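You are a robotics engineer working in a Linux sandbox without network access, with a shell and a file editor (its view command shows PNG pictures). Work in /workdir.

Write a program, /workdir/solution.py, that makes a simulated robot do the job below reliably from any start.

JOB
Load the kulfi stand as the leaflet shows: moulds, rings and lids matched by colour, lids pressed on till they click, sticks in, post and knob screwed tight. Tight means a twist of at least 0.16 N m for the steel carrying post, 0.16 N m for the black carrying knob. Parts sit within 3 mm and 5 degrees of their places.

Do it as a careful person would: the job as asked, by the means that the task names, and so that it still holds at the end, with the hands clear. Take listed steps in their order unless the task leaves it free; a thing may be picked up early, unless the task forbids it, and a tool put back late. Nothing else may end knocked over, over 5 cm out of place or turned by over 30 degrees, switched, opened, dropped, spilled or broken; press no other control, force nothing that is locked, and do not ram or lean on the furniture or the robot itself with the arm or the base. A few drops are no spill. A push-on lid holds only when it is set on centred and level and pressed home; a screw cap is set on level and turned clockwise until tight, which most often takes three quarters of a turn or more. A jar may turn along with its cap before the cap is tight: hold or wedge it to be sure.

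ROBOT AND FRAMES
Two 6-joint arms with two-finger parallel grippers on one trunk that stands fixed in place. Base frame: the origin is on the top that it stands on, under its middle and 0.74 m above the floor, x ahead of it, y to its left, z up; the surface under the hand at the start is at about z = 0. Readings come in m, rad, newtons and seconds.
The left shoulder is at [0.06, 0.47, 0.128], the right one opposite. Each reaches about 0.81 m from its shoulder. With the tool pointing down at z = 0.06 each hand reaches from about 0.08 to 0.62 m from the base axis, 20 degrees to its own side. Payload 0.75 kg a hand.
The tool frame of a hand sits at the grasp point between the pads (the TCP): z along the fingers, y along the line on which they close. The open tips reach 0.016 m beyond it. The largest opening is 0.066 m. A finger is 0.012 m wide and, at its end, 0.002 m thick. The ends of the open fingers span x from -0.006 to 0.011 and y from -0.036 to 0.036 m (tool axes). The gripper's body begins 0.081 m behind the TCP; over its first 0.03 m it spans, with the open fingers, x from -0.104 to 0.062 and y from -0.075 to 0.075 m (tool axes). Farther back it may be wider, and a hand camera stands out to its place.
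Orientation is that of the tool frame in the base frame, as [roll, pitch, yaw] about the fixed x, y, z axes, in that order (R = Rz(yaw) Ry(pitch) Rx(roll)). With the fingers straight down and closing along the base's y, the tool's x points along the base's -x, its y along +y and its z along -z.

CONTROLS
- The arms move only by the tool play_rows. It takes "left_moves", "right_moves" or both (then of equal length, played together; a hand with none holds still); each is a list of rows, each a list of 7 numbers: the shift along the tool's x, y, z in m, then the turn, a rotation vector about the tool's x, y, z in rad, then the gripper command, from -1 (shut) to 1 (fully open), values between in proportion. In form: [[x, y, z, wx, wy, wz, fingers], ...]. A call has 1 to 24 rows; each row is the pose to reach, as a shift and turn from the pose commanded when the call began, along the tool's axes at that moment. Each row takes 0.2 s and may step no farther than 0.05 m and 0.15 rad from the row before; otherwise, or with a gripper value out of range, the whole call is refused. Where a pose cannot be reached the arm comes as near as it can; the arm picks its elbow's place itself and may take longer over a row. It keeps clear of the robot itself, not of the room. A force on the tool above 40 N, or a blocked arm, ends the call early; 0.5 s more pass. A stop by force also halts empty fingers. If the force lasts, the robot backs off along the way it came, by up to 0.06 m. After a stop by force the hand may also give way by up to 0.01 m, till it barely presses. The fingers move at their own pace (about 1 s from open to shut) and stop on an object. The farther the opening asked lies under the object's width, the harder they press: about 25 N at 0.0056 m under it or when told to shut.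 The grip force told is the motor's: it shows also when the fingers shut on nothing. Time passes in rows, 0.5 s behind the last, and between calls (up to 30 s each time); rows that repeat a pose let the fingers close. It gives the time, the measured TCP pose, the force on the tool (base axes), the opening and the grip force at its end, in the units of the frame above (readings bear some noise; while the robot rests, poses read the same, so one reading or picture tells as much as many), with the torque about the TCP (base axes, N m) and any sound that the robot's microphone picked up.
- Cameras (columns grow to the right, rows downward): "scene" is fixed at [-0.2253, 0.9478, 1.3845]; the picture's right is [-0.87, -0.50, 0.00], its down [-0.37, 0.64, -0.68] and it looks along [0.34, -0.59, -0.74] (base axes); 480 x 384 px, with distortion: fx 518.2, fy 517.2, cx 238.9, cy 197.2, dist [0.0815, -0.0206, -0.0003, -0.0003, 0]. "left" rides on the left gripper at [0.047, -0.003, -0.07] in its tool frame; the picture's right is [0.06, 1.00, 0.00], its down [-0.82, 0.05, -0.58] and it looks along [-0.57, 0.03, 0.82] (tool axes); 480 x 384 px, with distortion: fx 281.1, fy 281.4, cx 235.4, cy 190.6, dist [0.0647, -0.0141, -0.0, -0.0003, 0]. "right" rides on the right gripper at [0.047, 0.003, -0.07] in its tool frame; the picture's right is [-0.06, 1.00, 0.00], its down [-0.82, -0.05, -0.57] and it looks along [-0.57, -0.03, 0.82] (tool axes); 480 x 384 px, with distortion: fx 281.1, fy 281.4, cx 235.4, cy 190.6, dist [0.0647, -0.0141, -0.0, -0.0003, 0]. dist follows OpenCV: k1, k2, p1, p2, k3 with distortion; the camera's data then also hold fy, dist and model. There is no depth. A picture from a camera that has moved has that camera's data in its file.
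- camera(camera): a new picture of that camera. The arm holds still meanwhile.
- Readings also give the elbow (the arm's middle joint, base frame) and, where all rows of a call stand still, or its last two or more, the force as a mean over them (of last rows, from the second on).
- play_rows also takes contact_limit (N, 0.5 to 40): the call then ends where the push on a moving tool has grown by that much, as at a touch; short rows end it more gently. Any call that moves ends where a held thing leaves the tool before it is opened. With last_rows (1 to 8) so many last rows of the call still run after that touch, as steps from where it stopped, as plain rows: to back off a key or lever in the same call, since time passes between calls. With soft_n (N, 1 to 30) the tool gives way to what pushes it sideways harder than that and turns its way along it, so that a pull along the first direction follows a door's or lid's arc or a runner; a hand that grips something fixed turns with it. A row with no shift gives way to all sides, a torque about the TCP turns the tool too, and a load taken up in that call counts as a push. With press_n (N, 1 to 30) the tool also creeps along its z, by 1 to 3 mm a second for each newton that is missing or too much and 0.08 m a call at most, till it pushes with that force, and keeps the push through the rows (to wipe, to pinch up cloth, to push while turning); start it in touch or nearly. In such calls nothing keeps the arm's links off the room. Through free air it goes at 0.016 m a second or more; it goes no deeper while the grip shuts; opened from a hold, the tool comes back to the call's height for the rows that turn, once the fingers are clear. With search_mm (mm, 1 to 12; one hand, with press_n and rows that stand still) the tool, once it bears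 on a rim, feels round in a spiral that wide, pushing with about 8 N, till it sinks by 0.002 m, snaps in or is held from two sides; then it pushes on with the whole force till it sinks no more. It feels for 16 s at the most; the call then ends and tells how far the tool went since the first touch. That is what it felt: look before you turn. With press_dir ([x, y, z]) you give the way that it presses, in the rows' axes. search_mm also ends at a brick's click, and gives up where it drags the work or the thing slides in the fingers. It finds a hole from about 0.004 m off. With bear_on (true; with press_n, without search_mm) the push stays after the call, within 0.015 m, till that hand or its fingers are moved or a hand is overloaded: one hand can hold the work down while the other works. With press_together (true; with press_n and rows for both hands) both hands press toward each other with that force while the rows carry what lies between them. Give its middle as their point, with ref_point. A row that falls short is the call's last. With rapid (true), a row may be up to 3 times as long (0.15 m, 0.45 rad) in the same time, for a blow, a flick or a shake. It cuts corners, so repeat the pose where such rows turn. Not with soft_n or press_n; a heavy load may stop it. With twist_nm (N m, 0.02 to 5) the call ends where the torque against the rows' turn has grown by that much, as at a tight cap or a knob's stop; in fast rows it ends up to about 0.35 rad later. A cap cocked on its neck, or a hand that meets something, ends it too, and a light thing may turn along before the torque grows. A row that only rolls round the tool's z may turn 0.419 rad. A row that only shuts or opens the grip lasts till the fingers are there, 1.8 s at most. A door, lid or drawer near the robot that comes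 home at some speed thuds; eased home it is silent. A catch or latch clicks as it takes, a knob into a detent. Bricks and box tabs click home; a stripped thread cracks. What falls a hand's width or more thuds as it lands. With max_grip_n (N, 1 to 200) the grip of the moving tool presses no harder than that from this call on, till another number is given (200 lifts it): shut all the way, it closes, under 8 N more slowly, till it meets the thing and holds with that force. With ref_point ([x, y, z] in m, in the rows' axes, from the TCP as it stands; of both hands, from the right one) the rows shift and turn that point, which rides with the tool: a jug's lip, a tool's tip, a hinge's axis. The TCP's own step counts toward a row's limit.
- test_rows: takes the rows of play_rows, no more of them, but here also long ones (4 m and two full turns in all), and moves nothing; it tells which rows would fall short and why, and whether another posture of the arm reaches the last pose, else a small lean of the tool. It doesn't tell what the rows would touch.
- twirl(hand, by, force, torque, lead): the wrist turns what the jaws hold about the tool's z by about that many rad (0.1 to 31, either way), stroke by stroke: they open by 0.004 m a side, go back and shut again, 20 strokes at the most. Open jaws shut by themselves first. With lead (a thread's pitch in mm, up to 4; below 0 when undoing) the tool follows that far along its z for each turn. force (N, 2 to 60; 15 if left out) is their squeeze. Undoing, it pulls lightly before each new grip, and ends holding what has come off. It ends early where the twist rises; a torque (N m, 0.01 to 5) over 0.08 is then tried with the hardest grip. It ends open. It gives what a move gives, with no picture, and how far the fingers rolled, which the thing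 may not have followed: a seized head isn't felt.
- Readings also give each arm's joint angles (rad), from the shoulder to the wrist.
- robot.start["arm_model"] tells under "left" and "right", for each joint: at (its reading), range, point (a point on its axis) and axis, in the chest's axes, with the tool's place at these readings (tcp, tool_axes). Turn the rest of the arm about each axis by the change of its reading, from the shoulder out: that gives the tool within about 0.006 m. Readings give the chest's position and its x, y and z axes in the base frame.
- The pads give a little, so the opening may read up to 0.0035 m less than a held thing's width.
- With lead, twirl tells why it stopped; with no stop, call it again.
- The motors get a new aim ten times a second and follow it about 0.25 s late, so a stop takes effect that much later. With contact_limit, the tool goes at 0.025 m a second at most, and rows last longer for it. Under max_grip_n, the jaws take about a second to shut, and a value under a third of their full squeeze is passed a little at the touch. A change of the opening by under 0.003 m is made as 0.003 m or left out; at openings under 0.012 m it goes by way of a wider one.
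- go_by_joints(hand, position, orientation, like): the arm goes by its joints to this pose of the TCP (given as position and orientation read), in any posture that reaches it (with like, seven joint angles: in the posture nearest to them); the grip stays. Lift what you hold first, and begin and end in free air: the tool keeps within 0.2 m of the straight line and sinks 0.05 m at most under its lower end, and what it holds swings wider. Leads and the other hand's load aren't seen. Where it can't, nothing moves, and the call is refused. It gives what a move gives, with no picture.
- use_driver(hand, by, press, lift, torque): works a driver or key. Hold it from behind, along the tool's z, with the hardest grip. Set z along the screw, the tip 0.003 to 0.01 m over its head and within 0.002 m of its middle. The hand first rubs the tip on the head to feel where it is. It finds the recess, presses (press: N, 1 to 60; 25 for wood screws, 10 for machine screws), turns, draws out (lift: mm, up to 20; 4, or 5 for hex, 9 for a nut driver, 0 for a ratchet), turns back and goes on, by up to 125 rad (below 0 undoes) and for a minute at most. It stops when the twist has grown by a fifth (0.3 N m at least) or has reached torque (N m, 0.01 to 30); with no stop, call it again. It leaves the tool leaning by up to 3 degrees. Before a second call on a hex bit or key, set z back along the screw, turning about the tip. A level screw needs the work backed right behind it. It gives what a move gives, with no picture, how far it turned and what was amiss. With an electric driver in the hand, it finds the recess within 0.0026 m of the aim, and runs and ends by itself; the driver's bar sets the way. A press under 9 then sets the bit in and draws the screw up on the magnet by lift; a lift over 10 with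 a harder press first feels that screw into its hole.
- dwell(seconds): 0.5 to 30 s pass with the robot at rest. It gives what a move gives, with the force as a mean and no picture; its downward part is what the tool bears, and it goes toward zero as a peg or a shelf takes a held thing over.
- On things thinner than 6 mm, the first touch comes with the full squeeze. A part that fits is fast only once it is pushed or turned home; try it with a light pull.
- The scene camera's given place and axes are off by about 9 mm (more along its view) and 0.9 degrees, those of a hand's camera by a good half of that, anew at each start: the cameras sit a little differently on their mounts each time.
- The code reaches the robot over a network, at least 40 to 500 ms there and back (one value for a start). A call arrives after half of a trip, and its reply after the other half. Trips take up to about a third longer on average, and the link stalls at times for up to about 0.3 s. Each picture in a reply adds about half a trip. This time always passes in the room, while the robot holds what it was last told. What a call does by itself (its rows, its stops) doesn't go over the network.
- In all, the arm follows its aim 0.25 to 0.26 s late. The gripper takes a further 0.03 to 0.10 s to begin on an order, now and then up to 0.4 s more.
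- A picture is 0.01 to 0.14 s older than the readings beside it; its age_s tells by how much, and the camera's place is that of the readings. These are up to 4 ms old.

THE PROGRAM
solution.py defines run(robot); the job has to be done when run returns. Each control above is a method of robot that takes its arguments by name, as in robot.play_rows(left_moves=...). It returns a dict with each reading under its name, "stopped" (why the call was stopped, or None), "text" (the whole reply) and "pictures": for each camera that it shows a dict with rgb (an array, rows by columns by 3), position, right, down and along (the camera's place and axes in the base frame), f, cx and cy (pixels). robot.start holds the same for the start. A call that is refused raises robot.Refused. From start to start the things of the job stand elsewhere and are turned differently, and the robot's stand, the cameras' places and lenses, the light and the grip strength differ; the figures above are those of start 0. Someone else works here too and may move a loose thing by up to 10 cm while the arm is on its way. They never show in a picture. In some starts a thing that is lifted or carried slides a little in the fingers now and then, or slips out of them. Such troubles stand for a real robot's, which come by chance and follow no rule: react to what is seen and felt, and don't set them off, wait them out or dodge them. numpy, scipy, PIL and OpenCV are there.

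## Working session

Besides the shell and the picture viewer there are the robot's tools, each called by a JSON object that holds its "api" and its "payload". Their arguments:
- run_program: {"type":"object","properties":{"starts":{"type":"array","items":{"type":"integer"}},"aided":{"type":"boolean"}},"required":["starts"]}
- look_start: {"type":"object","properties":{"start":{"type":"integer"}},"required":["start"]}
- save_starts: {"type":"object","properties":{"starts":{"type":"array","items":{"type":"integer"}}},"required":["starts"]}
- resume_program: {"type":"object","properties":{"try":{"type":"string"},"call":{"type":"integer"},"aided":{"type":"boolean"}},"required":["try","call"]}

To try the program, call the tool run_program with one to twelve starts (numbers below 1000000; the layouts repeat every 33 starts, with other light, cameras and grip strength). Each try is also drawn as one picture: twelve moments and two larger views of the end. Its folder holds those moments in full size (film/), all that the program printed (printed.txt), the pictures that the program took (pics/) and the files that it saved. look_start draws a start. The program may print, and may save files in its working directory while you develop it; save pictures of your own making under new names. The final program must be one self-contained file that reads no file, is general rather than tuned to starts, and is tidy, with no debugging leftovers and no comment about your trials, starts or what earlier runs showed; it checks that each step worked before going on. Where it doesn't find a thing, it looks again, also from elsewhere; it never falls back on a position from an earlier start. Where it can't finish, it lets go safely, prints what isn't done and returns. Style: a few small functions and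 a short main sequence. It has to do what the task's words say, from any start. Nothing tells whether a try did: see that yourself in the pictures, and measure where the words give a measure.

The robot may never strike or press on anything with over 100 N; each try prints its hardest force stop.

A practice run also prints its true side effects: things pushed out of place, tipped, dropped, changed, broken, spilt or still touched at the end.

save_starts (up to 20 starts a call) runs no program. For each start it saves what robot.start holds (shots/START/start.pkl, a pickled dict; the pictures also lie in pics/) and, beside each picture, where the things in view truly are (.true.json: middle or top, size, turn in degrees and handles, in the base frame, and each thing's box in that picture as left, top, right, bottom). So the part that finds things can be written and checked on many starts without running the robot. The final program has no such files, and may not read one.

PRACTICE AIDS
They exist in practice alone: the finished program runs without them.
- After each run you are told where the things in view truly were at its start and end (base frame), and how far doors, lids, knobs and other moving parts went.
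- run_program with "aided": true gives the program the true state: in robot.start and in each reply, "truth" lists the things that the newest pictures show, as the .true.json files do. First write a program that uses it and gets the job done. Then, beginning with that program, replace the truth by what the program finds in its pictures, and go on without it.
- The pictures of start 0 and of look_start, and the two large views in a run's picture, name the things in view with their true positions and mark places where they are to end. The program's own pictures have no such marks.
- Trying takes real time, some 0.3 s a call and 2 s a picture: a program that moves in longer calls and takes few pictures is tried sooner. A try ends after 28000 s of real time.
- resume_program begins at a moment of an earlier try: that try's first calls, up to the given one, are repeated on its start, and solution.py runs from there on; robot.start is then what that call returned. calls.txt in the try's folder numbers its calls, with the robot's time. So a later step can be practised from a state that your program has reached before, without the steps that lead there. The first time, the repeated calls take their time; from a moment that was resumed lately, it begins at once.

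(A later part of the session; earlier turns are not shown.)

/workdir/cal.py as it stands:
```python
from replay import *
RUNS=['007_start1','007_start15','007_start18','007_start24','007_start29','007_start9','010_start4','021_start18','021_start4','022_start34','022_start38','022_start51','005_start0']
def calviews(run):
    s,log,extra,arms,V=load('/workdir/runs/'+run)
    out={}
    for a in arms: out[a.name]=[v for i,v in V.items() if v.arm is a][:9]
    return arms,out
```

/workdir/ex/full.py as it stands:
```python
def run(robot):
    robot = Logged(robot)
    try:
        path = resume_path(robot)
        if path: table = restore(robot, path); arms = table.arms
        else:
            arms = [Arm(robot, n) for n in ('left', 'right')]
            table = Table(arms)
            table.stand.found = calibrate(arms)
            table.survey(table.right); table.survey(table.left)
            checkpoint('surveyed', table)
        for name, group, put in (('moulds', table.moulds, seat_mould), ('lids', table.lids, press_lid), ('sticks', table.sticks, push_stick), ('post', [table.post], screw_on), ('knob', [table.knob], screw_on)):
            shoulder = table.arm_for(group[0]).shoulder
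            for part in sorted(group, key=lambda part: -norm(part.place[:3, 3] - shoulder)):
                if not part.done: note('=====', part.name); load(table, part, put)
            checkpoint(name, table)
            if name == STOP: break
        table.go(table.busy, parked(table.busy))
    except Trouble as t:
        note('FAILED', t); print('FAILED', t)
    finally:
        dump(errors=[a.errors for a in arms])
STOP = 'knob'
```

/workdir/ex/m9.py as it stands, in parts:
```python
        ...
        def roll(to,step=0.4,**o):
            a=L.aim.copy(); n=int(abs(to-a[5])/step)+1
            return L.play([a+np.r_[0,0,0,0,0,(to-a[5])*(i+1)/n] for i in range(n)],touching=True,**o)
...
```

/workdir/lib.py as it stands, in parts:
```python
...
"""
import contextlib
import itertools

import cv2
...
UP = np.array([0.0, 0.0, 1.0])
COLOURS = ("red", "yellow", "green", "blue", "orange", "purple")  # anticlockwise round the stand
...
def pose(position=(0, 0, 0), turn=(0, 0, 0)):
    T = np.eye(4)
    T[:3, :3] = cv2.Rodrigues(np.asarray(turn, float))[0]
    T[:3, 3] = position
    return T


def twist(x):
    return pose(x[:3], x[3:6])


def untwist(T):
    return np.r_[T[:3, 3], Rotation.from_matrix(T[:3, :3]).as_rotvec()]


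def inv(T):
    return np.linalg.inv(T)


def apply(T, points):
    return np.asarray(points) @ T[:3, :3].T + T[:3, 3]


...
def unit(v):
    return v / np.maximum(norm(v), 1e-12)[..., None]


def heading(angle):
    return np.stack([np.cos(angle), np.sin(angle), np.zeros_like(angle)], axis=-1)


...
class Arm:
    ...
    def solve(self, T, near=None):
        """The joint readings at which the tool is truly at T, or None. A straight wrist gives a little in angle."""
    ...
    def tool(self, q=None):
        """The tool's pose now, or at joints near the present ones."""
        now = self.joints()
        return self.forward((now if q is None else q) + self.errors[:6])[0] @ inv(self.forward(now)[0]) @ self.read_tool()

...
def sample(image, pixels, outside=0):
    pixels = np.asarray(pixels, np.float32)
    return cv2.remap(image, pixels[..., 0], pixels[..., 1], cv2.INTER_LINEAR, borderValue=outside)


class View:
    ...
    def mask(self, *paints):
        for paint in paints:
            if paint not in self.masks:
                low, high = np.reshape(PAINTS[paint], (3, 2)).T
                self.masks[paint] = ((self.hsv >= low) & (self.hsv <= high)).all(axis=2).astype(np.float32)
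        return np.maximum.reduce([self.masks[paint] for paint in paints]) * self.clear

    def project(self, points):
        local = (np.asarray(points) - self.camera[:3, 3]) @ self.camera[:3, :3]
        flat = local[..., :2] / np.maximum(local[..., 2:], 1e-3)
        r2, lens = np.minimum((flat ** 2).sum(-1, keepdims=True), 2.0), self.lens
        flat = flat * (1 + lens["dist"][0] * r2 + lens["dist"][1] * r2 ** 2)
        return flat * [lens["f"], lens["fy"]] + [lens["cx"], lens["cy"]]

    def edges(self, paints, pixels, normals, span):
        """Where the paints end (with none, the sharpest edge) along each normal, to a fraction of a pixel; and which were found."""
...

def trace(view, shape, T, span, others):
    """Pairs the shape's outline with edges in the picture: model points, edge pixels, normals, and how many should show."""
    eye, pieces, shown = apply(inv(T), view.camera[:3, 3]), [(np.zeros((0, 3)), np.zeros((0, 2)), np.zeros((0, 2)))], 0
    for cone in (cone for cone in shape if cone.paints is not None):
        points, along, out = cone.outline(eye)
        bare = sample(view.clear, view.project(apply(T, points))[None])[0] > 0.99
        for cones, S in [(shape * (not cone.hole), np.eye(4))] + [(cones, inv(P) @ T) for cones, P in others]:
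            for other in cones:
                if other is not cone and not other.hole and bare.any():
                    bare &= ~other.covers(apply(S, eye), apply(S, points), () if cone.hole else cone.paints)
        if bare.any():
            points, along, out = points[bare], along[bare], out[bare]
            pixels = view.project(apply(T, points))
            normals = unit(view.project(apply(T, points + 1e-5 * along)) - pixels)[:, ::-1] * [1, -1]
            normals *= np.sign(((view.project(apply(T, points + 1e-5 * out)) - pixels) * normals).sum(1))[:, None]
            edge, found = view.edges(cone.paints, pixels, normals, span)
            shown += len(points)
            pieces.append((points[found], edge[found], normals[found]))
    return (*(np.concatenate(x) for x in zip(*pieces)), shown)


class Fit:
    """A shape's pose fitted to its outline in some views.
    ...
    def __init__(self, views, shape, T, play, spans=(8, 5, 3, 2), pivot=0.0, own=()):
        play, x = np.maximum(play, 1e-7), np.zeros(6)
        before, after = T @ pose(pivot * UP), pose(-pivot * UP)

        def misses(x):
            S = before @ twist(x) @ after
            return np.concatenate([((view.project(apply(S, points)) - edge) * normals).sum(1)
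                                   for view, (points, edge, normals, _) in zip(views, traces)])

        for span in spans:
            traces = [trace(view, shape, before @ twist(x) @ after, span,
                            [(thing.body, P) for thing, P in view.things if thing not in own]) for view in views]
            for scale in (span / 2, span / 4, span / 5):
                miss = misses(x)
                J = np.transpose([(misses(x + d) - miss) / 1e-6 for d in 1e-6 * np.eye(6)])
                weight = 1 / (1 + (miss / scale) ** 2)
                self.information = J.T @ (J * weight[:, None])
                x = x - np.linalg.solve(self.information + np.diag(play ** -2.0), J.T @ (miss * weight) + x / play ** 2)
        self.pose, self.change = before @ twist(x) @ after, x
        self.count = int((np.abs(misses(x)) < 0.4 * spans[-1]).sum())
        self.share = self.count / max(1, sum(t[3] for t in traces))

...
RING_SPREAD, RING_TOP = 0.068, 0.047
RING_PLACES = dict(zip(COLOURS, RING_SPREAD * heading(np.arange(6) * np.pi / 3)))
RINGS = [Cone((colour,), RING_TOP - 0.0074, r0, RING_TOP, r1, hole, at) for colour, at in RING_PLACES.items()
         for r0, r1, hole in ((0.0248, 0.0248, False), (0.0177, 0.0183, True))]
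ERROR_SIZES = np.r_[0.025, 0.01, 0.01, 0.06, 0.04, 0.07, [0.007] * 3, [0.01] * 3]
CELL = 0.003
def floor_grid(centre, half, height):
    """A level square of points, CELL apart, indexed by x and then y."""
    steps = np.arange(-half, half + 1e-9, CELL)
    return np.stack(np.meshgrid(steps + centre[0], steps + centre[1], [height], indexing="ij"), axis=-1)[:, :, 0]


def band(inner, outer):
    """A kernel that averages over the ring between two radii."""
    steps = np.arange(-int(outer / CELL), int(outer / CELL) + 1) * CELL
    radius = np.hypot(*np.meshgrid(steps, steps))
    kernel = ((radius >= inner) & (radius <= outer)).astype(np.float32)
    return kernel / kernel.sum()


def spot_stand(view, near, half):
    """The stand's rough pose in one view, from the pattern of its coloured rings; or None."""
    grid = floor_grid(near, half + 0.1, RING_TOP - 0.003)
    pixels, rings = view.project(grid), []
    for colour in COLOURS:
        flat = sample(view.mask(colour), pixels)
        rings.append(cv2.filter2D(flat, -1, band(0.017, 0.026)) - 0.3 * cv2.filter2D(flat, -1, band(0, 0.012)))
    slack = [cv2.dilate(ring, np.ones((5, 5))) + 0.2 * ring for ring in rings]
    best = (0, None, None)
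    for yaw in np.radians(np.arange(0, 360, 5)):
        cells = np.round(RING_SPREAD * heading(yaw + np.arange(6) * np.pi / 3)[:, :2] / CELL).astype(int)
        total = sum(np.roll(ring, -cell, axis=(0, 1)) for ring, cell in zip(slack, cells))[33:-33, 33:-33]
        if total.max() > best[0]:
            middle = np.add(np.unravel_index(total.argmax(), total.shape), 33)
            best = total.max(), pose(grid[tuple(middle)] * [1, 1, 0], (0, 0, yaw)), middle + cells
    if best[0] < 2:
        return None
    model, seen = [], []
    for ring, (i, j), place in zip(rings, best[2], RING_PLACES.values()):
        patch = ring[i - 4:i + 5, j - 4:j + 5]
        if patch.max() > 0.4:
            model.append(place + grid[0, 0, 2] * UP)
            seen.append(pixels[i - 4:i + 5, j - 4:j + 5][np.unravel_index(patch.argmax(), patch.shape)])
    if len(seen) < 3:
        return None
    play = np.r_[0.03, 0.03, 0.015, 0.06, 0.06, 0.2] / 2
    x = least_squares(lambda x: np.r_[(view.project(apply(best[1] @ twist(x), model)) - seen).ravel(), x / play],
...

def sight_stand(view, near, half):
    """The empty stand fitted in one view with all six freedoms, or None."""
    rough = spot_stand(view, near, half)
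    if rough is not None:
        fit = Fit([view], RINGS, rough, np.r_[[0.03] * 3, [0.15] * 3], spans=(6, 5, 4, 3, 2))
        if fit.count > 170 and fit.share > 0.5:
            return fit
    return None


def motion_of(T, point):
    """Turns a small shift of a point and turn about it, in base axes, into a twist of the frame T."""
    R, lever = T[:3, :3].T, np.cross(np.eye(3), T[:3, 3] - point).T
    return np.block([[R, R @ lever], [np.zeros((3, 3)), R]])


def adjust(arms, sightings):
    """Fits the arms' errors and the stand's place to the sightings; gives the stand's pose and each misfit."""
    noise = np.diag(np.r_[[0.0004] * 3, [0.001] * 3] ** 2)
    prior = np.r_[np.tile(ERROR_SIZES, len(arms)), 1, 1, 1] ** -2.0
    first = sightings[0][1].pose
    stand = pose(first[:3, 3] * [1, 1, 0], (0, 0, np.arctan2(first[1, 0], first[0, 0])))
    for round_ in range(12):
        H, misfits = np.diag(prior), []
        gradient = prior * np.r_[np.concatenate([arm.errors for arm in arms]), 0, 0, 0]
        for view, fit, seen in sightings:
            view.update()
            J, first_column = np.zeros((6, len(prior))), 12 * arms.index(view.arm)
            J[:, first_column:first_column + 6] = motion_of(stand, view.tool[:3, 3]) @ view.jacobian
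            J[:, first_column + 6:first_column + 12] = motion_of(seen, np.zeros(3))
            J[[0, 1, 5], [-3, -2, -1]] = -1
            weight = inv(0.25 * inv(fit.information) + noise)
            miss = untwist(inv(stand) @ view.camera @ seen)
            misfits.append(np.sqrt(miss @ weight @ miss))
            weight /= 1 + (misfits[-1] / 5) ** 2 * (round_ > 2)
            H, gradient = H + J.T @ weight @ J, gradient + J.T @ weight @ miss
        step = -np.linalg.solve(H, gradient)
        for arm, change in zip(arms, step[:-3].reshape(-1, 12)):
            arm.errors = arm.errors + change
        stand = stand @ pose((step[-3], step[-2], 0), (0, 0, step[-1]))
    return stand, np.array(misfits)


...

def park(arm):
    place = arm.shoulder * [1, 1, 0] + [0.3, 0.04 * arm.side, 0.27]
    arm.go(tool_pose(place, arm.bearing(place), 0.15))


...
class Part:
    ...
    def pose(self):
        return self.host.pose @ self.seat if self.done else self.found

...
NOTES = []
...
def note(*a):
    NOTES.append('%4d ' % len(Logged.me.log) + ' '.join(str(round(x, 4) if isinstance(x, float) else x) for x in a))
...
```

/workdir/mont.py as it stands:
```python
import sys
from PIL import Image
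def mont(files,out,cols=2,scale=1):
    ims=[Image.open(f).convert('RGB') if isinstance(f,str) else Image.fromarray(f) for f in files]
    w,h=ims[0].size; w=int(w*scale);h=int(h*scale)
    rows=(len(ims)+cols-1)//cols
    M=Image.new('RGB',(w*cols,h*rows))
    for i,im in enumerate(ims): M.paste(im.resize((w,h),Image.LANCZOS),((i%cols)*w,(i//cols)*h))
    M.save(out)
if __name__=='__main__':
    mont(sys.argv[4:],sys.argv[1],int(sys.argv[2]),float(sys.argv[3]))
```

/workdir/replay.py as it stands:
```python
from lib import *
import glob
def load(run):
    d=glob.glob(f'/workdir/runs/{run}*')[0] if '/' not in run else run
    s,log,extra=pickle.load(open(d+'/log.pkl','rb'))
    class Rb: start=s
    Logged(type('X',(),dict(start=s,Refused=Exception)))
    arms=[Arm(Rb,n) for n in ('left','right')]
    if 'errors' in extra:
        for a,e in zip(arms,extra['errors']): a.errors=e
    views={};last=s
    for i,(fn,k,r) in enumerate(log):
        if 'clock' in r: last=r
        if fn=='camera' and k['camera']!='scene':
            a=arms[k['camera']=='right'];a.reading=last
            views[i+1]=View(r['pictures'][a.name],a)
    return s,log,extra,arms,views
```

View /workdir/v/a.png

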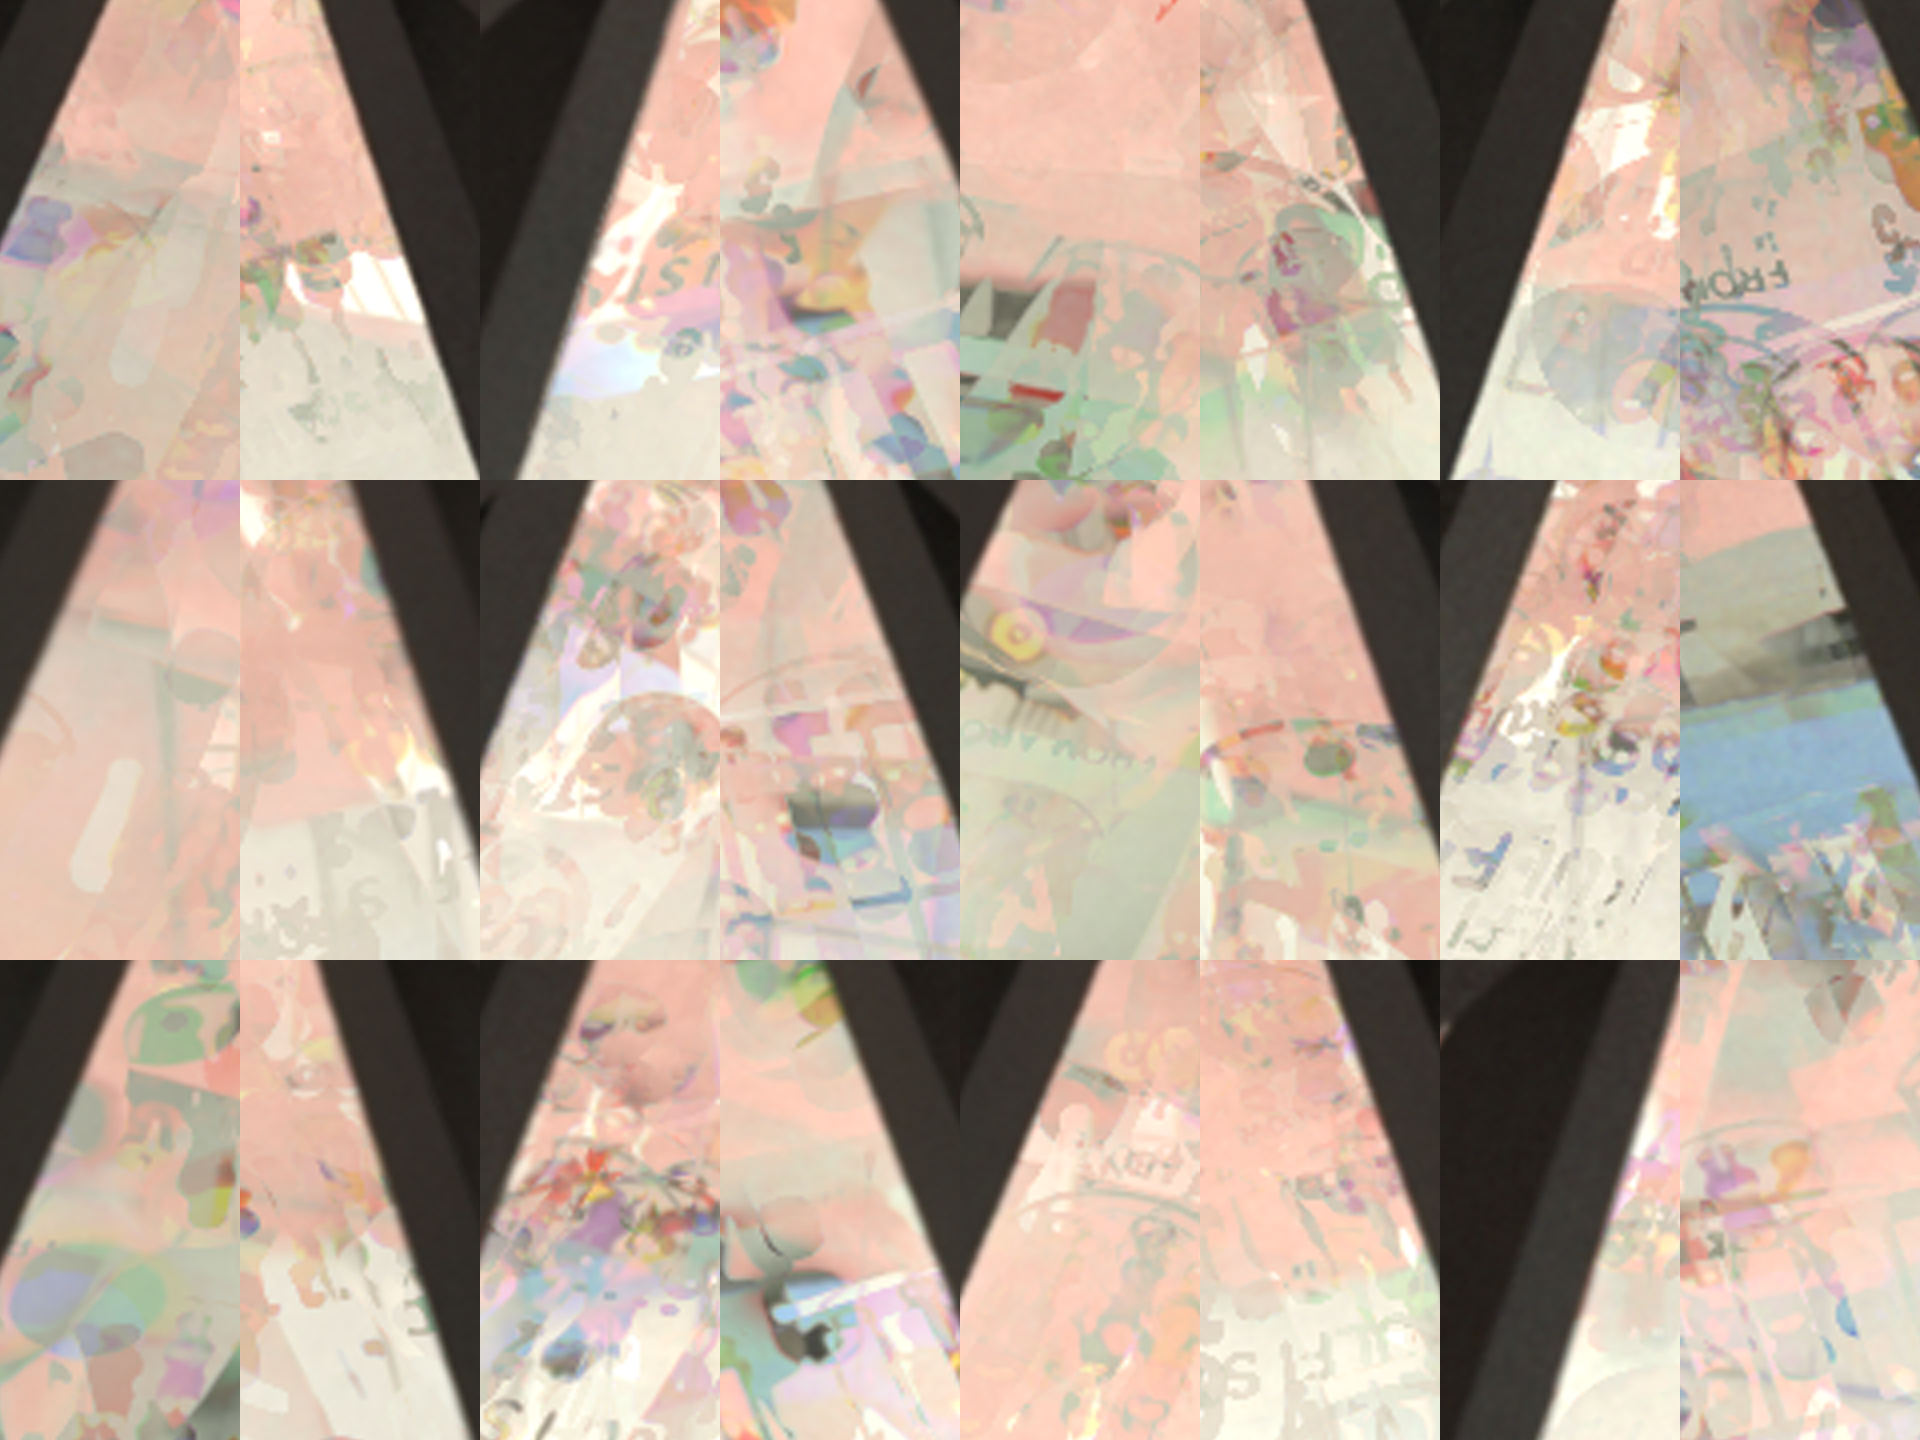

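```bash
cd /workdir && cat > t1.py <<'E'
from cal import *
from mont import mont
ims=[];D={}
def backproject(v,px,z):
    f=lambda x:v.project(apply(v.tool,[x[0],x[1],z]))-px
    return least_squares(f,[0,0],x_scale=1e-3).x
def line(P):
    for _ in range(4):
        c=P.mean(0);n=np.linalg.svd(P-c)[2][1];r=abs((P-c)@n);P=P[r<max(.3,2.5*np.median(r))]
    return n,n@c
res=[]
for run in RUNS:
    arms,vs=calviews(run)
    for a in arms:
        if len(vs[a.name])<5: continue
        v=vs[a.name][0]
        v.rgb=np.median([w.rgb for w in vs[a.name]],axis=0).astype(np.float32); v.clear=np.ones_like(v.clear)
        im=cv2.resize(np.clip(v.rgb*1.5,0,255).astype(np.uint8),None,fx=4,fy=4,interpolation=cv2.INTER_CUBIC)
        row=[];crops=[]
        for sd in (-1,1):
            C=(np.array([(4,22,-5),(9,0,16),(-3,0,16),(-9,0,-10)])*1e-3+[0,v.width/2,0])*[1,sd,1]
            px=v.project(apply(v.tool,C))
            for it in range(3):
                L=[]
                for p,q in zip(px,px[1:]):
                    pts=p+np.linspace(.2,.8,25)[:,None]*(q-p);n=unit(q-p)[::-1]*[1,-1]
                    e,f=v.edges((),pts,np.tile(n,(25,1)),(14,6,3)[it]);L.append(line(e[f]))
                c=[np.linalg.solve([l[0],m[0]],[l[1],m[1]]) for l,m in zip(L,L[1:])]
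                px=np.array([px[0]-(px[0]@L[0][0]-L[0][1])*L[0][0],*c,px[3]-(px[3]@L[2][0]-L[2][1])*L[2][0]])
            for p in px: cv2.circle(im,tuple(((p+.5)*4).astype(int).tolist()),3,(0,255,255),-1)
            row+= [backproject(v,p,0.016)*1e3 for p in c]
            m=((px[1]+px[2])*2).astype(int);crops.append(im[m[1]-150:m[1]+150,m[0]-120:m[0]+120])
        ims.append(np.hstack(crops))
        r=np.array(row);res.append(r)
        print(run,a.name,v.width,r.ravel().round(1),'mid y %.2f half %.2f x %.2f'%(r[:,1].mean(),(r[2:,1].mean()-r[:2,1].mean())/2,r[:,0].mean()))
print(np.mean(res,0),np.std(res,0))
mont(ims[:16],'v/a.png',4,1)
E
time python3 t1.py
```

```text
007_start1 left 0.0659 [  9.  -32.9  -1.7 -32.9   9.   33.3  -1.6  33.3] mid y 0.23 half 33.10 x 3.68
007_start1 right 0.0659 [  8.7 -33.   -1.7 -33.    9.1  33.5  -1.4  33.4] mid y 0.23 half 33.25 x 3.66
007_start15 left 0.066 [ 10.6 -33.1  -1.4 -32.9  10.7  33.5  -1.7  33.5] mid y 0.27 half 33.26 x 4.55
007_start15 right 0.066 [  8.5 -33.6  -2.4 -33.6  13.   34.   -0.5  33. ] mid y -0.06 half 33.54 x 4.63
007_start18 left 0.0659 [  7.6 -34.1  -3.  -34.    7.3  32.6  -3.2  32.6] mid y -0.73 half 33.32 x 2.16
007_start18 right 0.0659 [  7.3 -33.1  -3.4 -33.2   7.4  33.7  -3.3  33.6] mid y 0.24 half 33.40 x 2.01
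007_start24 left 0.066 [ 12.3 -33.2  -0.8 -33.1  15.4  33.1  -1.1  33.1] mid y -0.03 half 33.11 x 6.44
007_start24 right 0.066 [  8.  -34.7  -2.5 -34.6   8.3  32.3  -2.4  32.1] mid y -1.22 half 33.43 x 2.85
007_start29 left 0.0661 [  7.4 -32.7  -3.1 -32.6   7.2  34.2  -3.3  34.2] mid y 0.75 half 33.43 x 2.06
007_start29 right 0.0661 [  8.8 -32.9  -1.4 -32.8   8.9  33.6  -1.5  33.4] mid y 0.32 half 33.16 x 3.71
007_start9 left 0.0659 [  9.2 -33.9  -1.3 -33.7   9.3  32.5  -1.1  32.5] mid y -0.67 half 33.14 x 4.00
007_start9 right 0.0659 [  8.9 -33.5  -1.7 -33.7   8.4  33.5  -2.   33.4] mid y -0.08 half 33.49 x 3.39
010_start4 left 0.0661 [  7.8 -33.3  -2.6 -33.1   8.2  32.8  -2.2  32.9] mid y -0.20 half 33.03 x 2.79
010_start4 right 0.0661 [  8.2 -32.5  -2.2 -32.5   8.1  34.2  -2.2  34.1] mid y 0.81 half 33.33 x 2.98
021_start18 left 0.0659 [  7.5 -34.1  -2.7 -33.9   7.3  32.6  -3.2  32.6] mid y -0.69 half 33.27 x 2.23
021_start18 right 0.0659 [  7.3 -33.   -3.5 -33.1   7.4  33.9  -3.3  33.7] mid y 0.36 half 33.43 x 1.97
021_start4 left 0.0661 [  7.8 -33.4  -2.7 -33.2   8.2  32.8  -2.2  33. ] mid y -0.18 half 33.10 x 2.78
021_start4 right 0.0661 [  7.9 -32.6  -2.5 -32.6   7.8  34.3  -2.7  34.4] mid y 0.86 half 33.49 x 2.61
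022_start34 left 0.066 [ 13.1 -33.8  -1.1 -33.5   9.9  32.1  -0.6  32.3] mid y -0.75 half 32.91 x 5.35
022_start34 right 0.066 [  7.7 -34.   -2.6 -34.1   7.6  32.5  -2.8  32.4] mid y -0.81 half 33.26 x 2.46
022_start38 left 0.066 [  7.8 -32.6  -2.7 -32.4   8.1  34.1  -2.7  34.3] mid y 0.84 half 33.33 x 2.63
022_start38 right 0.066 [  9.4 -32.7  -1.5 -32.7   9.1  34.2  -1.5  34. ] mid y 0.72 half 33.43 x 3.88
022_start51 left 0.0659 [ 14.4 -33.4  -1.1 -33.5   9.   32.8  -1.7  32.8] mid y -0.34 half 33.12 x 5.13
022_start51 right 0.0659 [  8.2 -33.4  -2.3 -33.4   9.   33.   -1.5  33. ] mid y -0.19 half 33.17 x 3.34
005_start0 left 0.0659 [  8.2 -33.2  -2.2 -33.1   7.5  33.4  -3.   33.5] mid y 0.16 half 33.29 x 2.64
005_start0 right 0.0659 [  8.  -33.4  -2.5 -33.4   8.6  33.1  -1.9  32.9] mid y -0.22 half 33.20 x 3.05
[[  8.8293 -33.3111]
 [ -2.1761 -33.2569]
 [  8.8354  33.286 ]
 [ -2.1072  33.2224]] [[1.7852 0.5291]
 [0.7193 0.529 ]
 [1.7875 0.6572]
 [0.8312 0.6244]]
real	0m10.265s
user	0m8.349s
sys	0m2.379s
```

View /workdir/v/a.png

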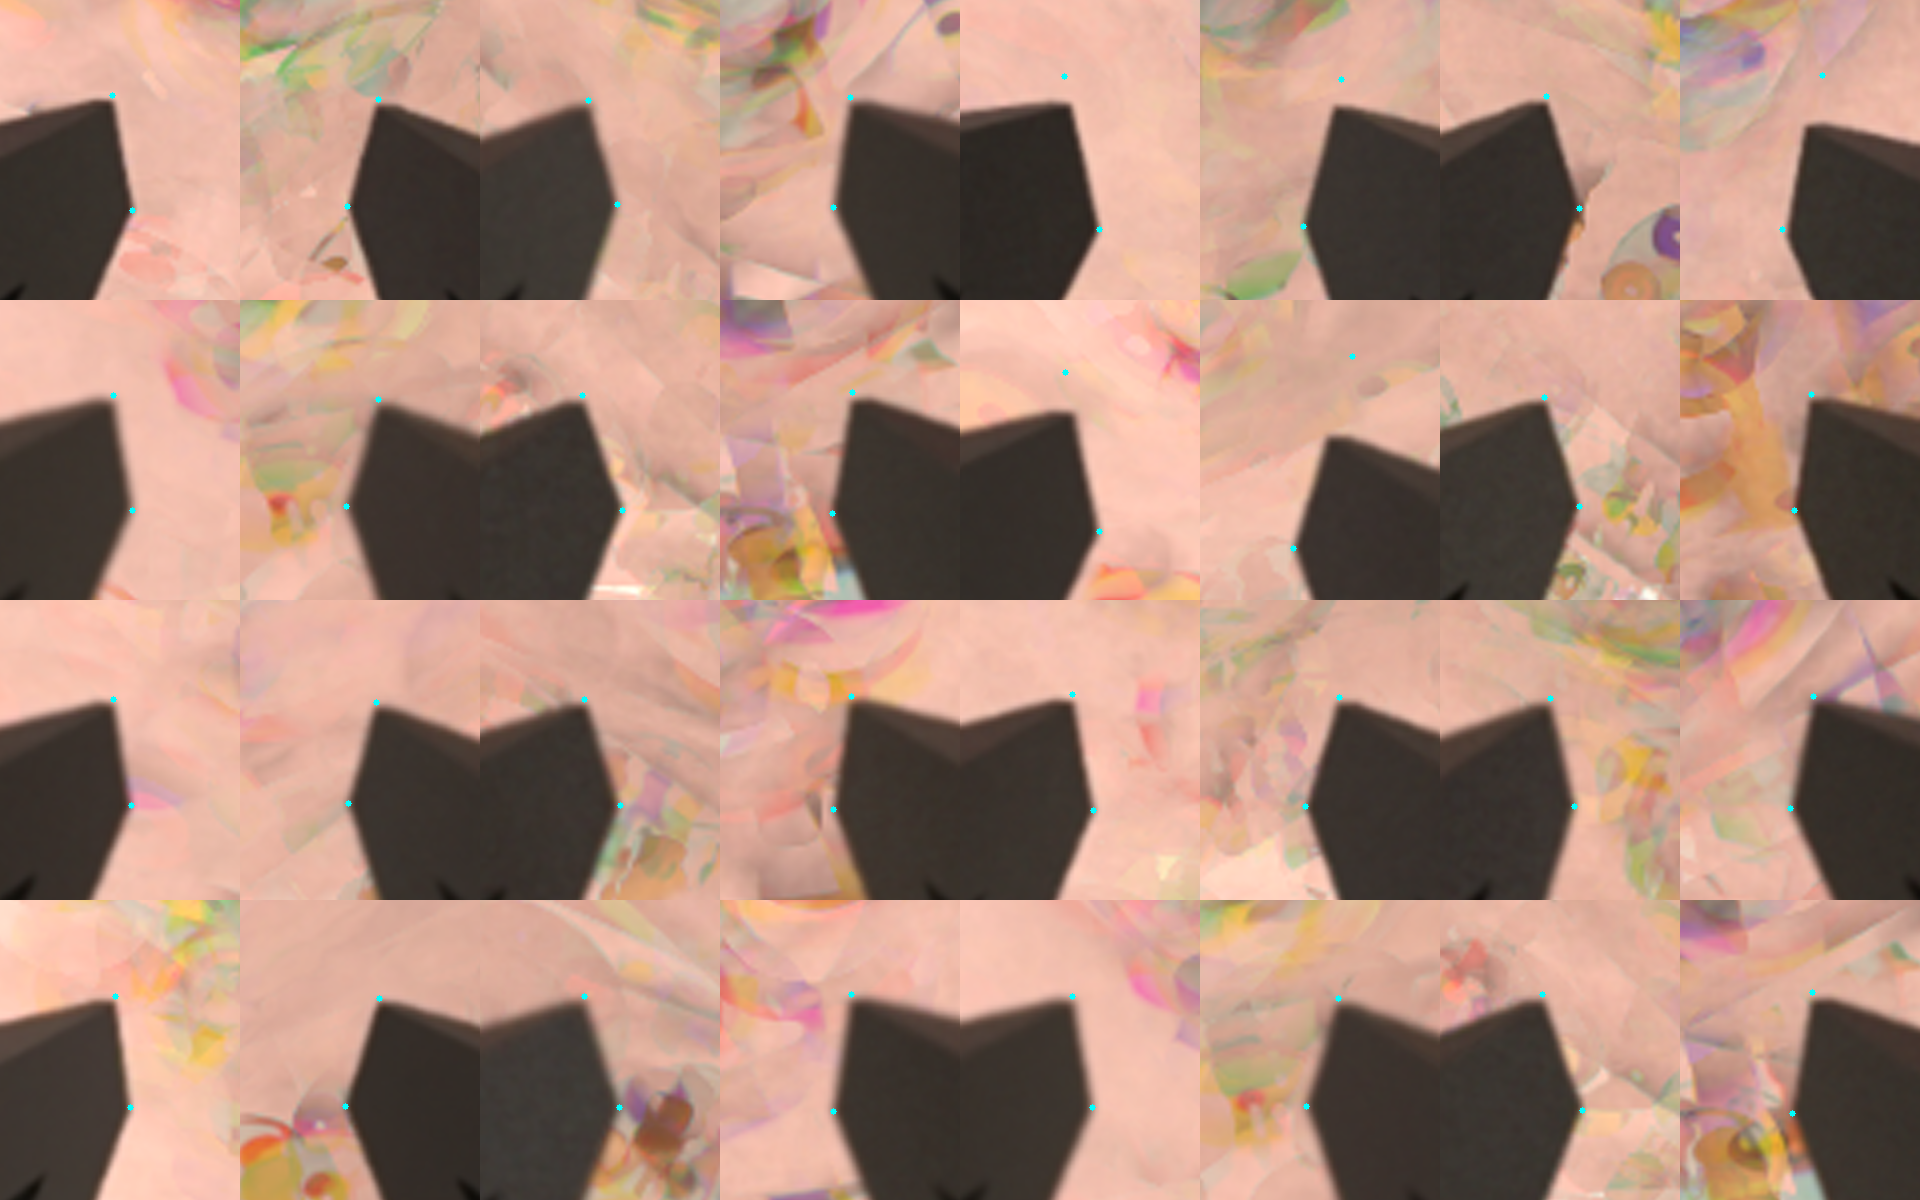

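```bash
cd /workdir && cat > t1.py <<'E'
from cal import *
res=[]
def line(P):
    for _ in range(4):
        c=P.mean(0);n=np.linalg.svd(P-c)[2][1];r=abs((P-c)@n);P=P[r<max(.3,2.5*np.median(r))]
    return n,n@c
for run in RUNS:
    arms,vs=calviews(run)
    for a in arms:
        if len(vs[a.name])<5: continue
        v=vs[a.name][0]
        v.rgb=np.median([w.rgb for w in vs[a.name]],axis=0).astype(np.float32); v.clear=np.ones_like(v.clear)
        # model: tip edge at z=16, back edge from (x0,16) to (x1,-14); free: camera shift
        def pts(x1,z2=16.):
            out=[]
            for sd in (-1,1):
                C=(np.array([(8.3,0,z2),(-2.2,0,16),(x1,0,-14)])*1e-3+[0,0.03327,0])*[1,sd,1]
                for p,q in zip(C,C[1:]): out.append(p+np.linspace(.12,.88,16)[:,None]*(q-p))
            return np.array(out)
        x=np.array([0,0,0,-9.])
        for span in (14,8,4,2):
            P=pts(x[3]);px=v.project(apply(v.tool,P+x[:3]*1e-3));n=np.repeat(unit(px[:,-1]-px[:,0])[:,None,::-1]*[1,-1],16,1).reshape(-1,2)
            e,f=v.edges((),px.reshape(-1,2),n,span)
            fn=lambda x:((v.project(apply(v.tool,pts(x[3]).reshape(-1,3)+x[:3]*1e-3))-e)*n).sum(1)[f]
            x=least_squares(fn,x,loss='soft_l1',f_scale=.5).x
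        print(run,a.name,x.round(2),np.median(abs(fn(x))).round(2),f.sum());res.append(x)
print(np.mean(res,0),np.std(res,0))
E
time python3 t1.py
```

```text
007_start1 left [ 0.3   0.24  0.43 -7.05] 0.07 64
007_start1 right [ 0.57  0.27  0.02 -7.04] 0.12 64
007_start15 left [ 0.68  0.32 -0.   -8.  ] 0.2 64
007_start15 right [ 0.75  0.08 -0.59 -7.11] 0.53 64
007_start18 left [-0.8  -0.77 -0.16 -7.11] 0.13 64
007_start18 right [-0.86  0.37 -0.36 -7.63] 0.32 64
007_start24 left [ 1.08 -0.02  0.36 -7.49] 0.07 64
007_start24 right [-0.03 -1.1  -0.5  -7.22] 0.33 64
007_start29 left [-0.85  0.7  -0.48 -6.79] 0.11 64
007_start29 right [ 0.61  0.39  0.22 -7.74] 0.29 64
007_start9 left [ 0.72 -0.65  0.31 -7.11] 0.08 64
007_start9 right [ 0.7  -0.28 -0.73 -7.45] 0.49 64
010_start4 left [-0.38 -0.16  0.63 -7.53] 0.14 64
010_start4 right [ 0.07  0.87 -0.19 -7.49] 0.17 64
021_start18 left [-0.77 -0.74 -0.02 -7.27] 0.15 64
021_start18 right [-0.83  0.48 -0.39 -7.56] 0.32 64
021_start4 left [-0.27 -0.17  0.45 -7.55] 0.16 64
021_start4 right [-0.11  0.95 -0.55 -7.44] 0.16 64
022_start34 left [ 0.82 -0.56  0.82 -7.29] 0.54 64
022_start34 right [-0.53 -0.81  0.01 -7.53] 0.11 64
022_start38 left [-0.37  0.91 -0.18 -6.6 ] 0.2 64
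022_start38 right [ 1.03  0.67 -0.46 -6.71] 0.17 64
022_start51 left [ 0.63 -0.46  0.35 -7.13] 0.32 64
022_start51 right [ 0.24 -0.02  0.14 -7.55] 0.46 63
005_start0 left [-0.41  0.03 -0.09 -6.74] 0.29 64
005_start0 right [-0.07 -0.08  0.05 -8.26] 0.43 63
[ 0.0734  0.0174 -0.034  -7.3228] [0.6286 0.5634 0.3976 0.3827]
real	0m8.612s
user	0m7.151s
sys	0m1.858s
```

```bash
cd /workdir && cp -r src src_025 && python3 - <<'E'
import re
def sub(f,a,b,n=1):
    s=open(f).read(); assert s.count(a)>=1,(f,a); open(f,'w').write(s.replace(a,b) if n==0 else s.replace(a,b,n))
sub('src/a_head.py','import contextlib\n','import contextlib\nimport copy\n')
sub('src/c_vis.py','''def trace(view, shape, T, span, others):''','''class Edge:
    """A straight edge that hides nothing and is never hidden."""

    paints, hole = (), True

    def __init__(self, a, b):
        self.points = np.linspace(a, b, 20)[2:-2]

    def outline(self, eye):
        along = np.gradient(self.points, axis=0)
        return self.points, unit(along), unit(np.cross(along, self.points - eye))


def trace(view, shape, T, span, others):''')
sub('src/c_vis.py','self.pose, self.change = before @ twist(x) @ after, x','self.shape, self.pose, self.change = shape, before @ twist(x) @ after, x')
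s=open('src/d_stand.py').read()
a=s.index('def spot_stand'); b=s.index('def sight_stand')
s=s[:a]+'''def colour_pattern(view, near, half, heights):
    """Where the six colours best lie round a middle, each at its height: that pose and the pixel of each; or None."""
    grid, pixels, scores = floor_grid(near, half + 0.1, 0), [], []
    for colour, height in zip(COLOURS, heights):
        pixels.append(view.project(grid + height * UP))
        flat, hollow = sample(view.mask(colour), pixels[-1]), 0.3 * (height < RING_TOP)
        scores.append(cv2.filter2D(flat, -1, band(0.017, 0.026)) - hollow * cv2.filter2D(flat, -1, band(0, 0.012)))
    slack = [cv2.dilate(score, np.ones((5, 5))) + 0.2 * score for score in scores]
    best = (2, None, None)
    for yaw in np.radians(np.arange(0, 360, 5)):
        cells = np.round(RING_SPREAD * heading(yaw + np.arange(6) * np.pi / 3)[:, :2] / CELL).astype(int)
        total = sum(np.roll(score, -cell, axis=(0, 1)) for score, cell in zip(slack, cells))[33:-33, 33:-33]
        if total.max() > best[0]:
            middle = np.add(np.unravel_index(total.argmax(), total.shape), 33)
            best = total.max(), pose(grid[tuple(middle)], (0, 0, yaw)), middle + cells
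    if best[1] is None:
        return None, []
    model, seen = [], []
    for score, pixel, (i, j), place, height in zip(scores, pixels, best[2], RING_PLACES.values(), heights):
        patch = score[i - 4:i + 5, j - 4:j + 5]
        if patch.max() > 0.4:
            model.append(place + height * UP)
            seen.append(pixel[i - 4:i + 5, j - 4:j + 5][np.unravel_index(patch.argmax(), patch.shape)])
    return best[1], np.array([model, seen], dtype=object)


def spot_stand(view, near, half, heights, play):
    """The stand's rough pose in one view, from the pattern of its colours; or None."""
    start, pairs = colour_pattern(view, near, half, heights)
    if len(pairs) < 3:
        return None
    model, seen = map(np.array, zip(*pairs))
    x = least_squares(lambda x: np.r_[(view.project(apply(start @ twist(x), model)) - seen).ravel(), x / play],
                      np.zeros(6), loss="soft_l1", f_scale=2, x_scale=play).x
    return start @ twist(x)


'''+s[b:]
s=s.replace('''    model, seen = [], []
    for score, pixel, (i, j), place, height''','''    pairs = []
    for score, pixel, (i, j), place, height''').replace('''            model.append(place + height * UP)
            seen.append(pixel[i - 4:i + 5, j - 4:j + 5][np.unravel_index(patch.argmax(), patch.shape)])
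    return best[1], np.array([model, seen], dtype=object)''','''            pairs.append((place + height * UP, pixel[i - 4:i + 5, j - 4:j + 5][np.unravel_index(patch.argmax(), patch.shape)]))
    return best[1], pairs''').replace('''that pose and the pixel of each; or None.''','''that pose, and each colour's point and pixel.''')
s=s.replace('rough = spot_stand(view, near, half)','rough = spot_stand(view, near, half, [RING_TOP - 0.003] * 6, np.r_[0.03, 0.03, 0.015, 0.06, 0.06, 0.2] / 2)')
s=s.replace('''def motion_of(T, point):''','''def sight_fingers(views):
    """The open fingers fitted in what the views have in common."""
    view = copy.copy(views[0])
    view.rgb, view.clear = np.median([view.rgb for view in views], axis=0), np.ones_like(view.clear)
    fit = Fit([view], PAD_EDGES, view.tool, np.r_[[0.004] * 3, [0.002] * 3], spans=(14, 8, 4, 2))
    note("fingers", fit.count, (fit.change * 1e3).round(2))
    return view, fit, inv(view.camera) @ fit.pose


def motion_of(T, point):''')
s=s.replace('''ERROR_SIZES =''','''PAD_CORNERS = np.array([(8.3, 33.27, 16), (-2.2, 33.27, 16), (-7.3, 33.27, -14)]) * 1e-3
PAD_EDGES = [Edge(a * side, b * side) for a, b in zip(PAD_CORNERS, PAD_CORNERS[1:]) for side in ([1, 1, 1], [1, -1, 1])]
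ERROR_SIZES =''')
s=s.replace('''    noise = np.diag(np.r_[[0.0004] * 3, [0.001] * 3] ** 2)
''','')
s=s.replace('''            J[:, first_column:first_column + 6] = motion_of(stand, view.tool[:3, 3]) @ view.jacobian
            J[:, first_column + 6:first_column + 12] = motion_of(seen, np.zeros(3))
            J[[0, 1, 5], [-3, -2, -1]] = -1
            weight = inv(0.25 * inv(fit.information) + noise)
            miss = untwist(inv(stand) @ view.camera @ seen)
''','''            J[:, first_column + 6:first_column + 12] = motion_of(seen, np.zeros(3))
            target, noise = view.tool, (0.00015, 0.03)
            if fit.shape is RINGS:
                J[:, first_column:first_column + 6] = motion_of(stand, view.tool[:3, 3]) @ view.jacobian
                J[[0, 1, 5], [-3, -2, -1]] = -1
                target, noise = stand, (0.0004, 0.001)
            weight = inv(0.25 * inv(fit.information) + np.diag(np.repeat(noise, 3) ** 2))
            miss = untwist(inv(target) @ view.camera @ seen)
''')
s=s.replace('''        park(arm)
    return stand''','''        sightings.append(sight_fingers([view for view, *_ in sightings if view.arm is arm]))
        stand, misfit = adjust(arms, sightings)
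        note("calib", misfit.round(1))
        park(arm)
    return stand''')
open('src/d_stand.py','w').write(s)
E
./build.sh ex/full.py && cat > t1.py <<'E'
from cal import *
import lib
for run in RUNS[:12]:
    arms,vs=calviews(run)
    old=[a.errors.copy() for a in arms]
    S=[]
    for a in arms:
        for v in vs[a.name]:
            c=None
            for near in ([(.33,0)] if not S else [S[0][1].pose[:2,3]]):
                f=sight_stand(v,near,0.2 if not S else .07)
                if f: S.append((v,f,inv(v.camera)@f.pose))
    st0,m0=adjust(arms,S); e0=[a.errors.copy() for a in arms]
    for a in arms: S.append(sight_fingers(vs[a.name]))
    st1,m1=adjust(arms,S)
    for a in arms:
        S2=sight_fingers(vs[a.name])
    print(run,len(S),'rms %.2f -> %.2f'%(np.sqrt((m0**2).mean()),np.sqrt((m1[:-2]**2).mean())),m1[-2:].round(1),(st1-st0)[:2,3]*1e3)
    print('  ',*[n[5:] for n in lib.NOTES[-4:]],sep=' | ')
    print('  ',((arms[0].errors-e0[0])*1e3).round(1))
E
python3 t1.py | tr -s ' '
```

```text
007_start1 20 rms 1.36 -> 1.49 [1.2 1.3] [0.3797 0.0502]
 | fingers 64 [ 0.48 0.27 0.42 0.41 -0.1 -0.43] | fingers 64 [ 0.59 0.29 0.13 0.64 -0.09 -0.64] | fingers 64 [ 0.14 0.11 0.09 0.32 -0.09 -0.36] | fingers 64 [ 0.21 0.09 0.04 0.46 -0.08 -0.48]
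 [-0.8 0.6 0.2 0.1 -0.6 0.3 -0.2 0.5 -0.1 0.3 0.1 0.4]
007_start15 20 rms 1.58 -> 1.73 [1.1 1.8] [0.3632 0.0595]
 | fingers 61 [ 0.35 0.36 -0.09 0.92 0.17 -0.9 ] | fingers 64 [ 0.75 0.08 -0.55 1.88 -0.02 -1.83] | fingers 61 [ 0.11 0.16 -0.01 0.78 0.19 -0.74] | fingers 63 [ 0.27 -0. -0.14 1.87 -0.03 -1.82]
 [-0.7 -0.3 0.4 0. -0.4 0.3 -0.2 0.2 0.2 0.4 0. 0.5]
007_start18 20 rms 1.84 -> 2.09 [2.5 2.6] [-0.3103 -0.1118]
 | fingers 64 [-0.85 -0.75 -0.22 -0.62 -0.03 0.52] | fingers 59 [-1.01 0.33 -0.38 1.56 0.06 -1.17] | fingers 64 [-0.27 -0.35 -0.03 -0.43 -0.01 0.35] | fingers 59 [-0.41 0.25 -0.02 1.55 0.07 -1.14]
 [ 1. 0.4 -1.4 -0.1 1.2 0.3 0.5 -0.6 -0.2 -0.9 -0.3 -0.6]
007_start24 16 rms 3.45 -> 3.65 [1. 1.4] [ 0.0413 -0.0777]
 | fingers 64 [ 0.62 -0.41 0.34 -0.07 0.1 0.15] | fingers 61 [-0. -1.09 -0.5 1.32 0. -1.13] | fingers 64 [ 0.15 -0.07 0.05 0.2 0.11 -0.07] | fingers 61 [-0. -1.09 -0.5 1.32 0. -1.13]
 [ 0.3 0.1 0.8 -0.3 -0.8 -1.8 0.4 0.6 0. 0.6 -0.7 -0.7]
007_start29 20 rms 1.82 -> 1.96 [1.7 0.8] [-0.2499 0.2667]
 | fingers 64 [-0.63 0.73 -0.51 -0.45 -0.14 0.45] | fingers 60 [ 0.31 0.36 0.04 1.24 0.05 -0.94] | fingers 64 [-0.2 0.25 -0.12 -0.77 -0.12 0.73] | fingers 63 [ 0.09 0.12 0.02 1.23 0.06 -0.91]
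 [-0.2 -0.9 -0. 0.2 0.7 2.1 -0.5 -0.7 0. -0.6 0.7 1.1]
007_start9 20 rms 1.99 -> 2.22 [1.8 1.6] [0.6611 0.1156]
 | fingers 64 [ 0.77 -0.65 0.26 -0.16 -0.03 -0.09] | fingers 59 [ 0.66 -0.26 -0.79 -1.65 0.03 1.58] | fingers 64 [ 0.22 -0.2 0.06 0.11 -0.04 -0.36] | fingers 60 [ 0.22 -0.11 -0.18 -1.65 0.03 1.57]
 [-0.7 0.2 0.6 -0.2 -1. -1.9 0.5 0.7 0.2 0.9 -0.6 -1. ]
010_start4 20 rms 2.14 -> 2.28 [1.7 1.6] [0.1174 0.1272]
 | fingers 64 [-0.58 -0.22 0.65 -0.51 0.04 0.1 ] | fingers 63 [-0.16 0.78 -0.34 0.76 0.03 -0.53] | fingers 64 [-0.22 -0.18 0.19 -0.47 0.04 0.06] | fingers 63 [-0.08 0.31 -0.08 0.52 0.04 -0.31]
 [-0.3 1.6 -1.2 0. 0.5 0.4 0. -0.1 -0.6 -1. 0.4 -0.3]
021_start18 20 rms 2.11 -> 2.31 [2.5 2.5] [-0.2784 -0.0521]
 | fingers 64 [-0.8 -0.76 0.01 -0.79 -0.03 0.7 ] | fingers 63 [-0.91 0.49 -0.35 1.51 0.06 -1.08] | fingers 64 [-0.29 -0.37 -0. -0.55 -0.03 0.48] | fingers 63 [-0.36 0.31 -0.03 1.42 0.05 -1.01]
 [ 0.8 0.7 -1.4 -0.1 1. 0.3 0.5 -0.5 -0.3 -0.9 -0.3 -0.7]
021_start4 20 rms 1.95 -> 2.10 [1.3 2.1] [0.1712 0.0764]
 | fingers 64 [-0.41 -0.18 0.46 -0.59 0.04 0.16] | fingers 63 [-0.2 0.95 -0.54 0.61 0.07 -0.35] | fingers 64 [-0.17 -0.15 0.14 -0.53 0.04 0.1 ] | fingers 64 [-0.12 0.39 -0.09 0.43 0.07 -0.19]
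 [-0.3 1.2 -1. 0. 0.3 0.4 -0. -0.1 -0.4 -0.7 0.5 -0.3]
022_start34 20 rms 1.65 -> 1.94 [1.9 2.1] [-0.0592 -0.5044]
 | fingers 59 [ 0.77 -0.58 0.8 1.86 0.03 -1.78] | fingers 64 [-0.7 -0.83 0.05 0.23 0.09 0.07] | fingers 57 [ 0.21 -0.21 0.16 1.89 0.04 -1.81] | fingers 64 [-0.21 -0.31 -0.01 0.52 0.09 -0.2 ]
 [ 0.9 1.3 -0.1 -0.2 -0.9 -1.8 0.4 0.9 -0.2 0.5 -0.4 -1. ]
022_start38 20 rms 2.97 -> 3.17 [1.7 3.1] [0.4399 0.4784]
 | fingers 64 [-0.04 0.91 -0.12 0.73 -0.14 -0.74] | fingers 64 [ 1.28 0.65 -0.43 -1. -0.13 0.98] | fingers 64 [ 0.02 0.35 -0.02 0.46 -0.16 -0.51] | fingers 64 [ 0.46 0.18 -0.12 -1.1 -0.11 1.07]
 [-1.7 -0.6 0.5 0.2 0.1 1.7 -0.6 -0.1 0. -0.1 0.5 1.3]
022_start51 20 rms 2.12 -> 2.20 [1.4 0.2] [ 0.361 -0.2073]
 | fingers 64 [ 0.69 -0.46 0.36 -1.53 -0.02 1.47] | fingers 54 [ 0.06 -0.05 0.15 1.36 0.04 -1.34] | fingers 64 [ 0.19 -0.16 0.07 -1.39 -0.02 1.35] | fingers 53 [-0.01 -0.02 0.04 1.31 0.02 -1.29]
 [-0. 0.6 0.2 -0.2 -0.9 -1.3 0.3 0.6 0.1 0.7 -0.3 -0.8]
```

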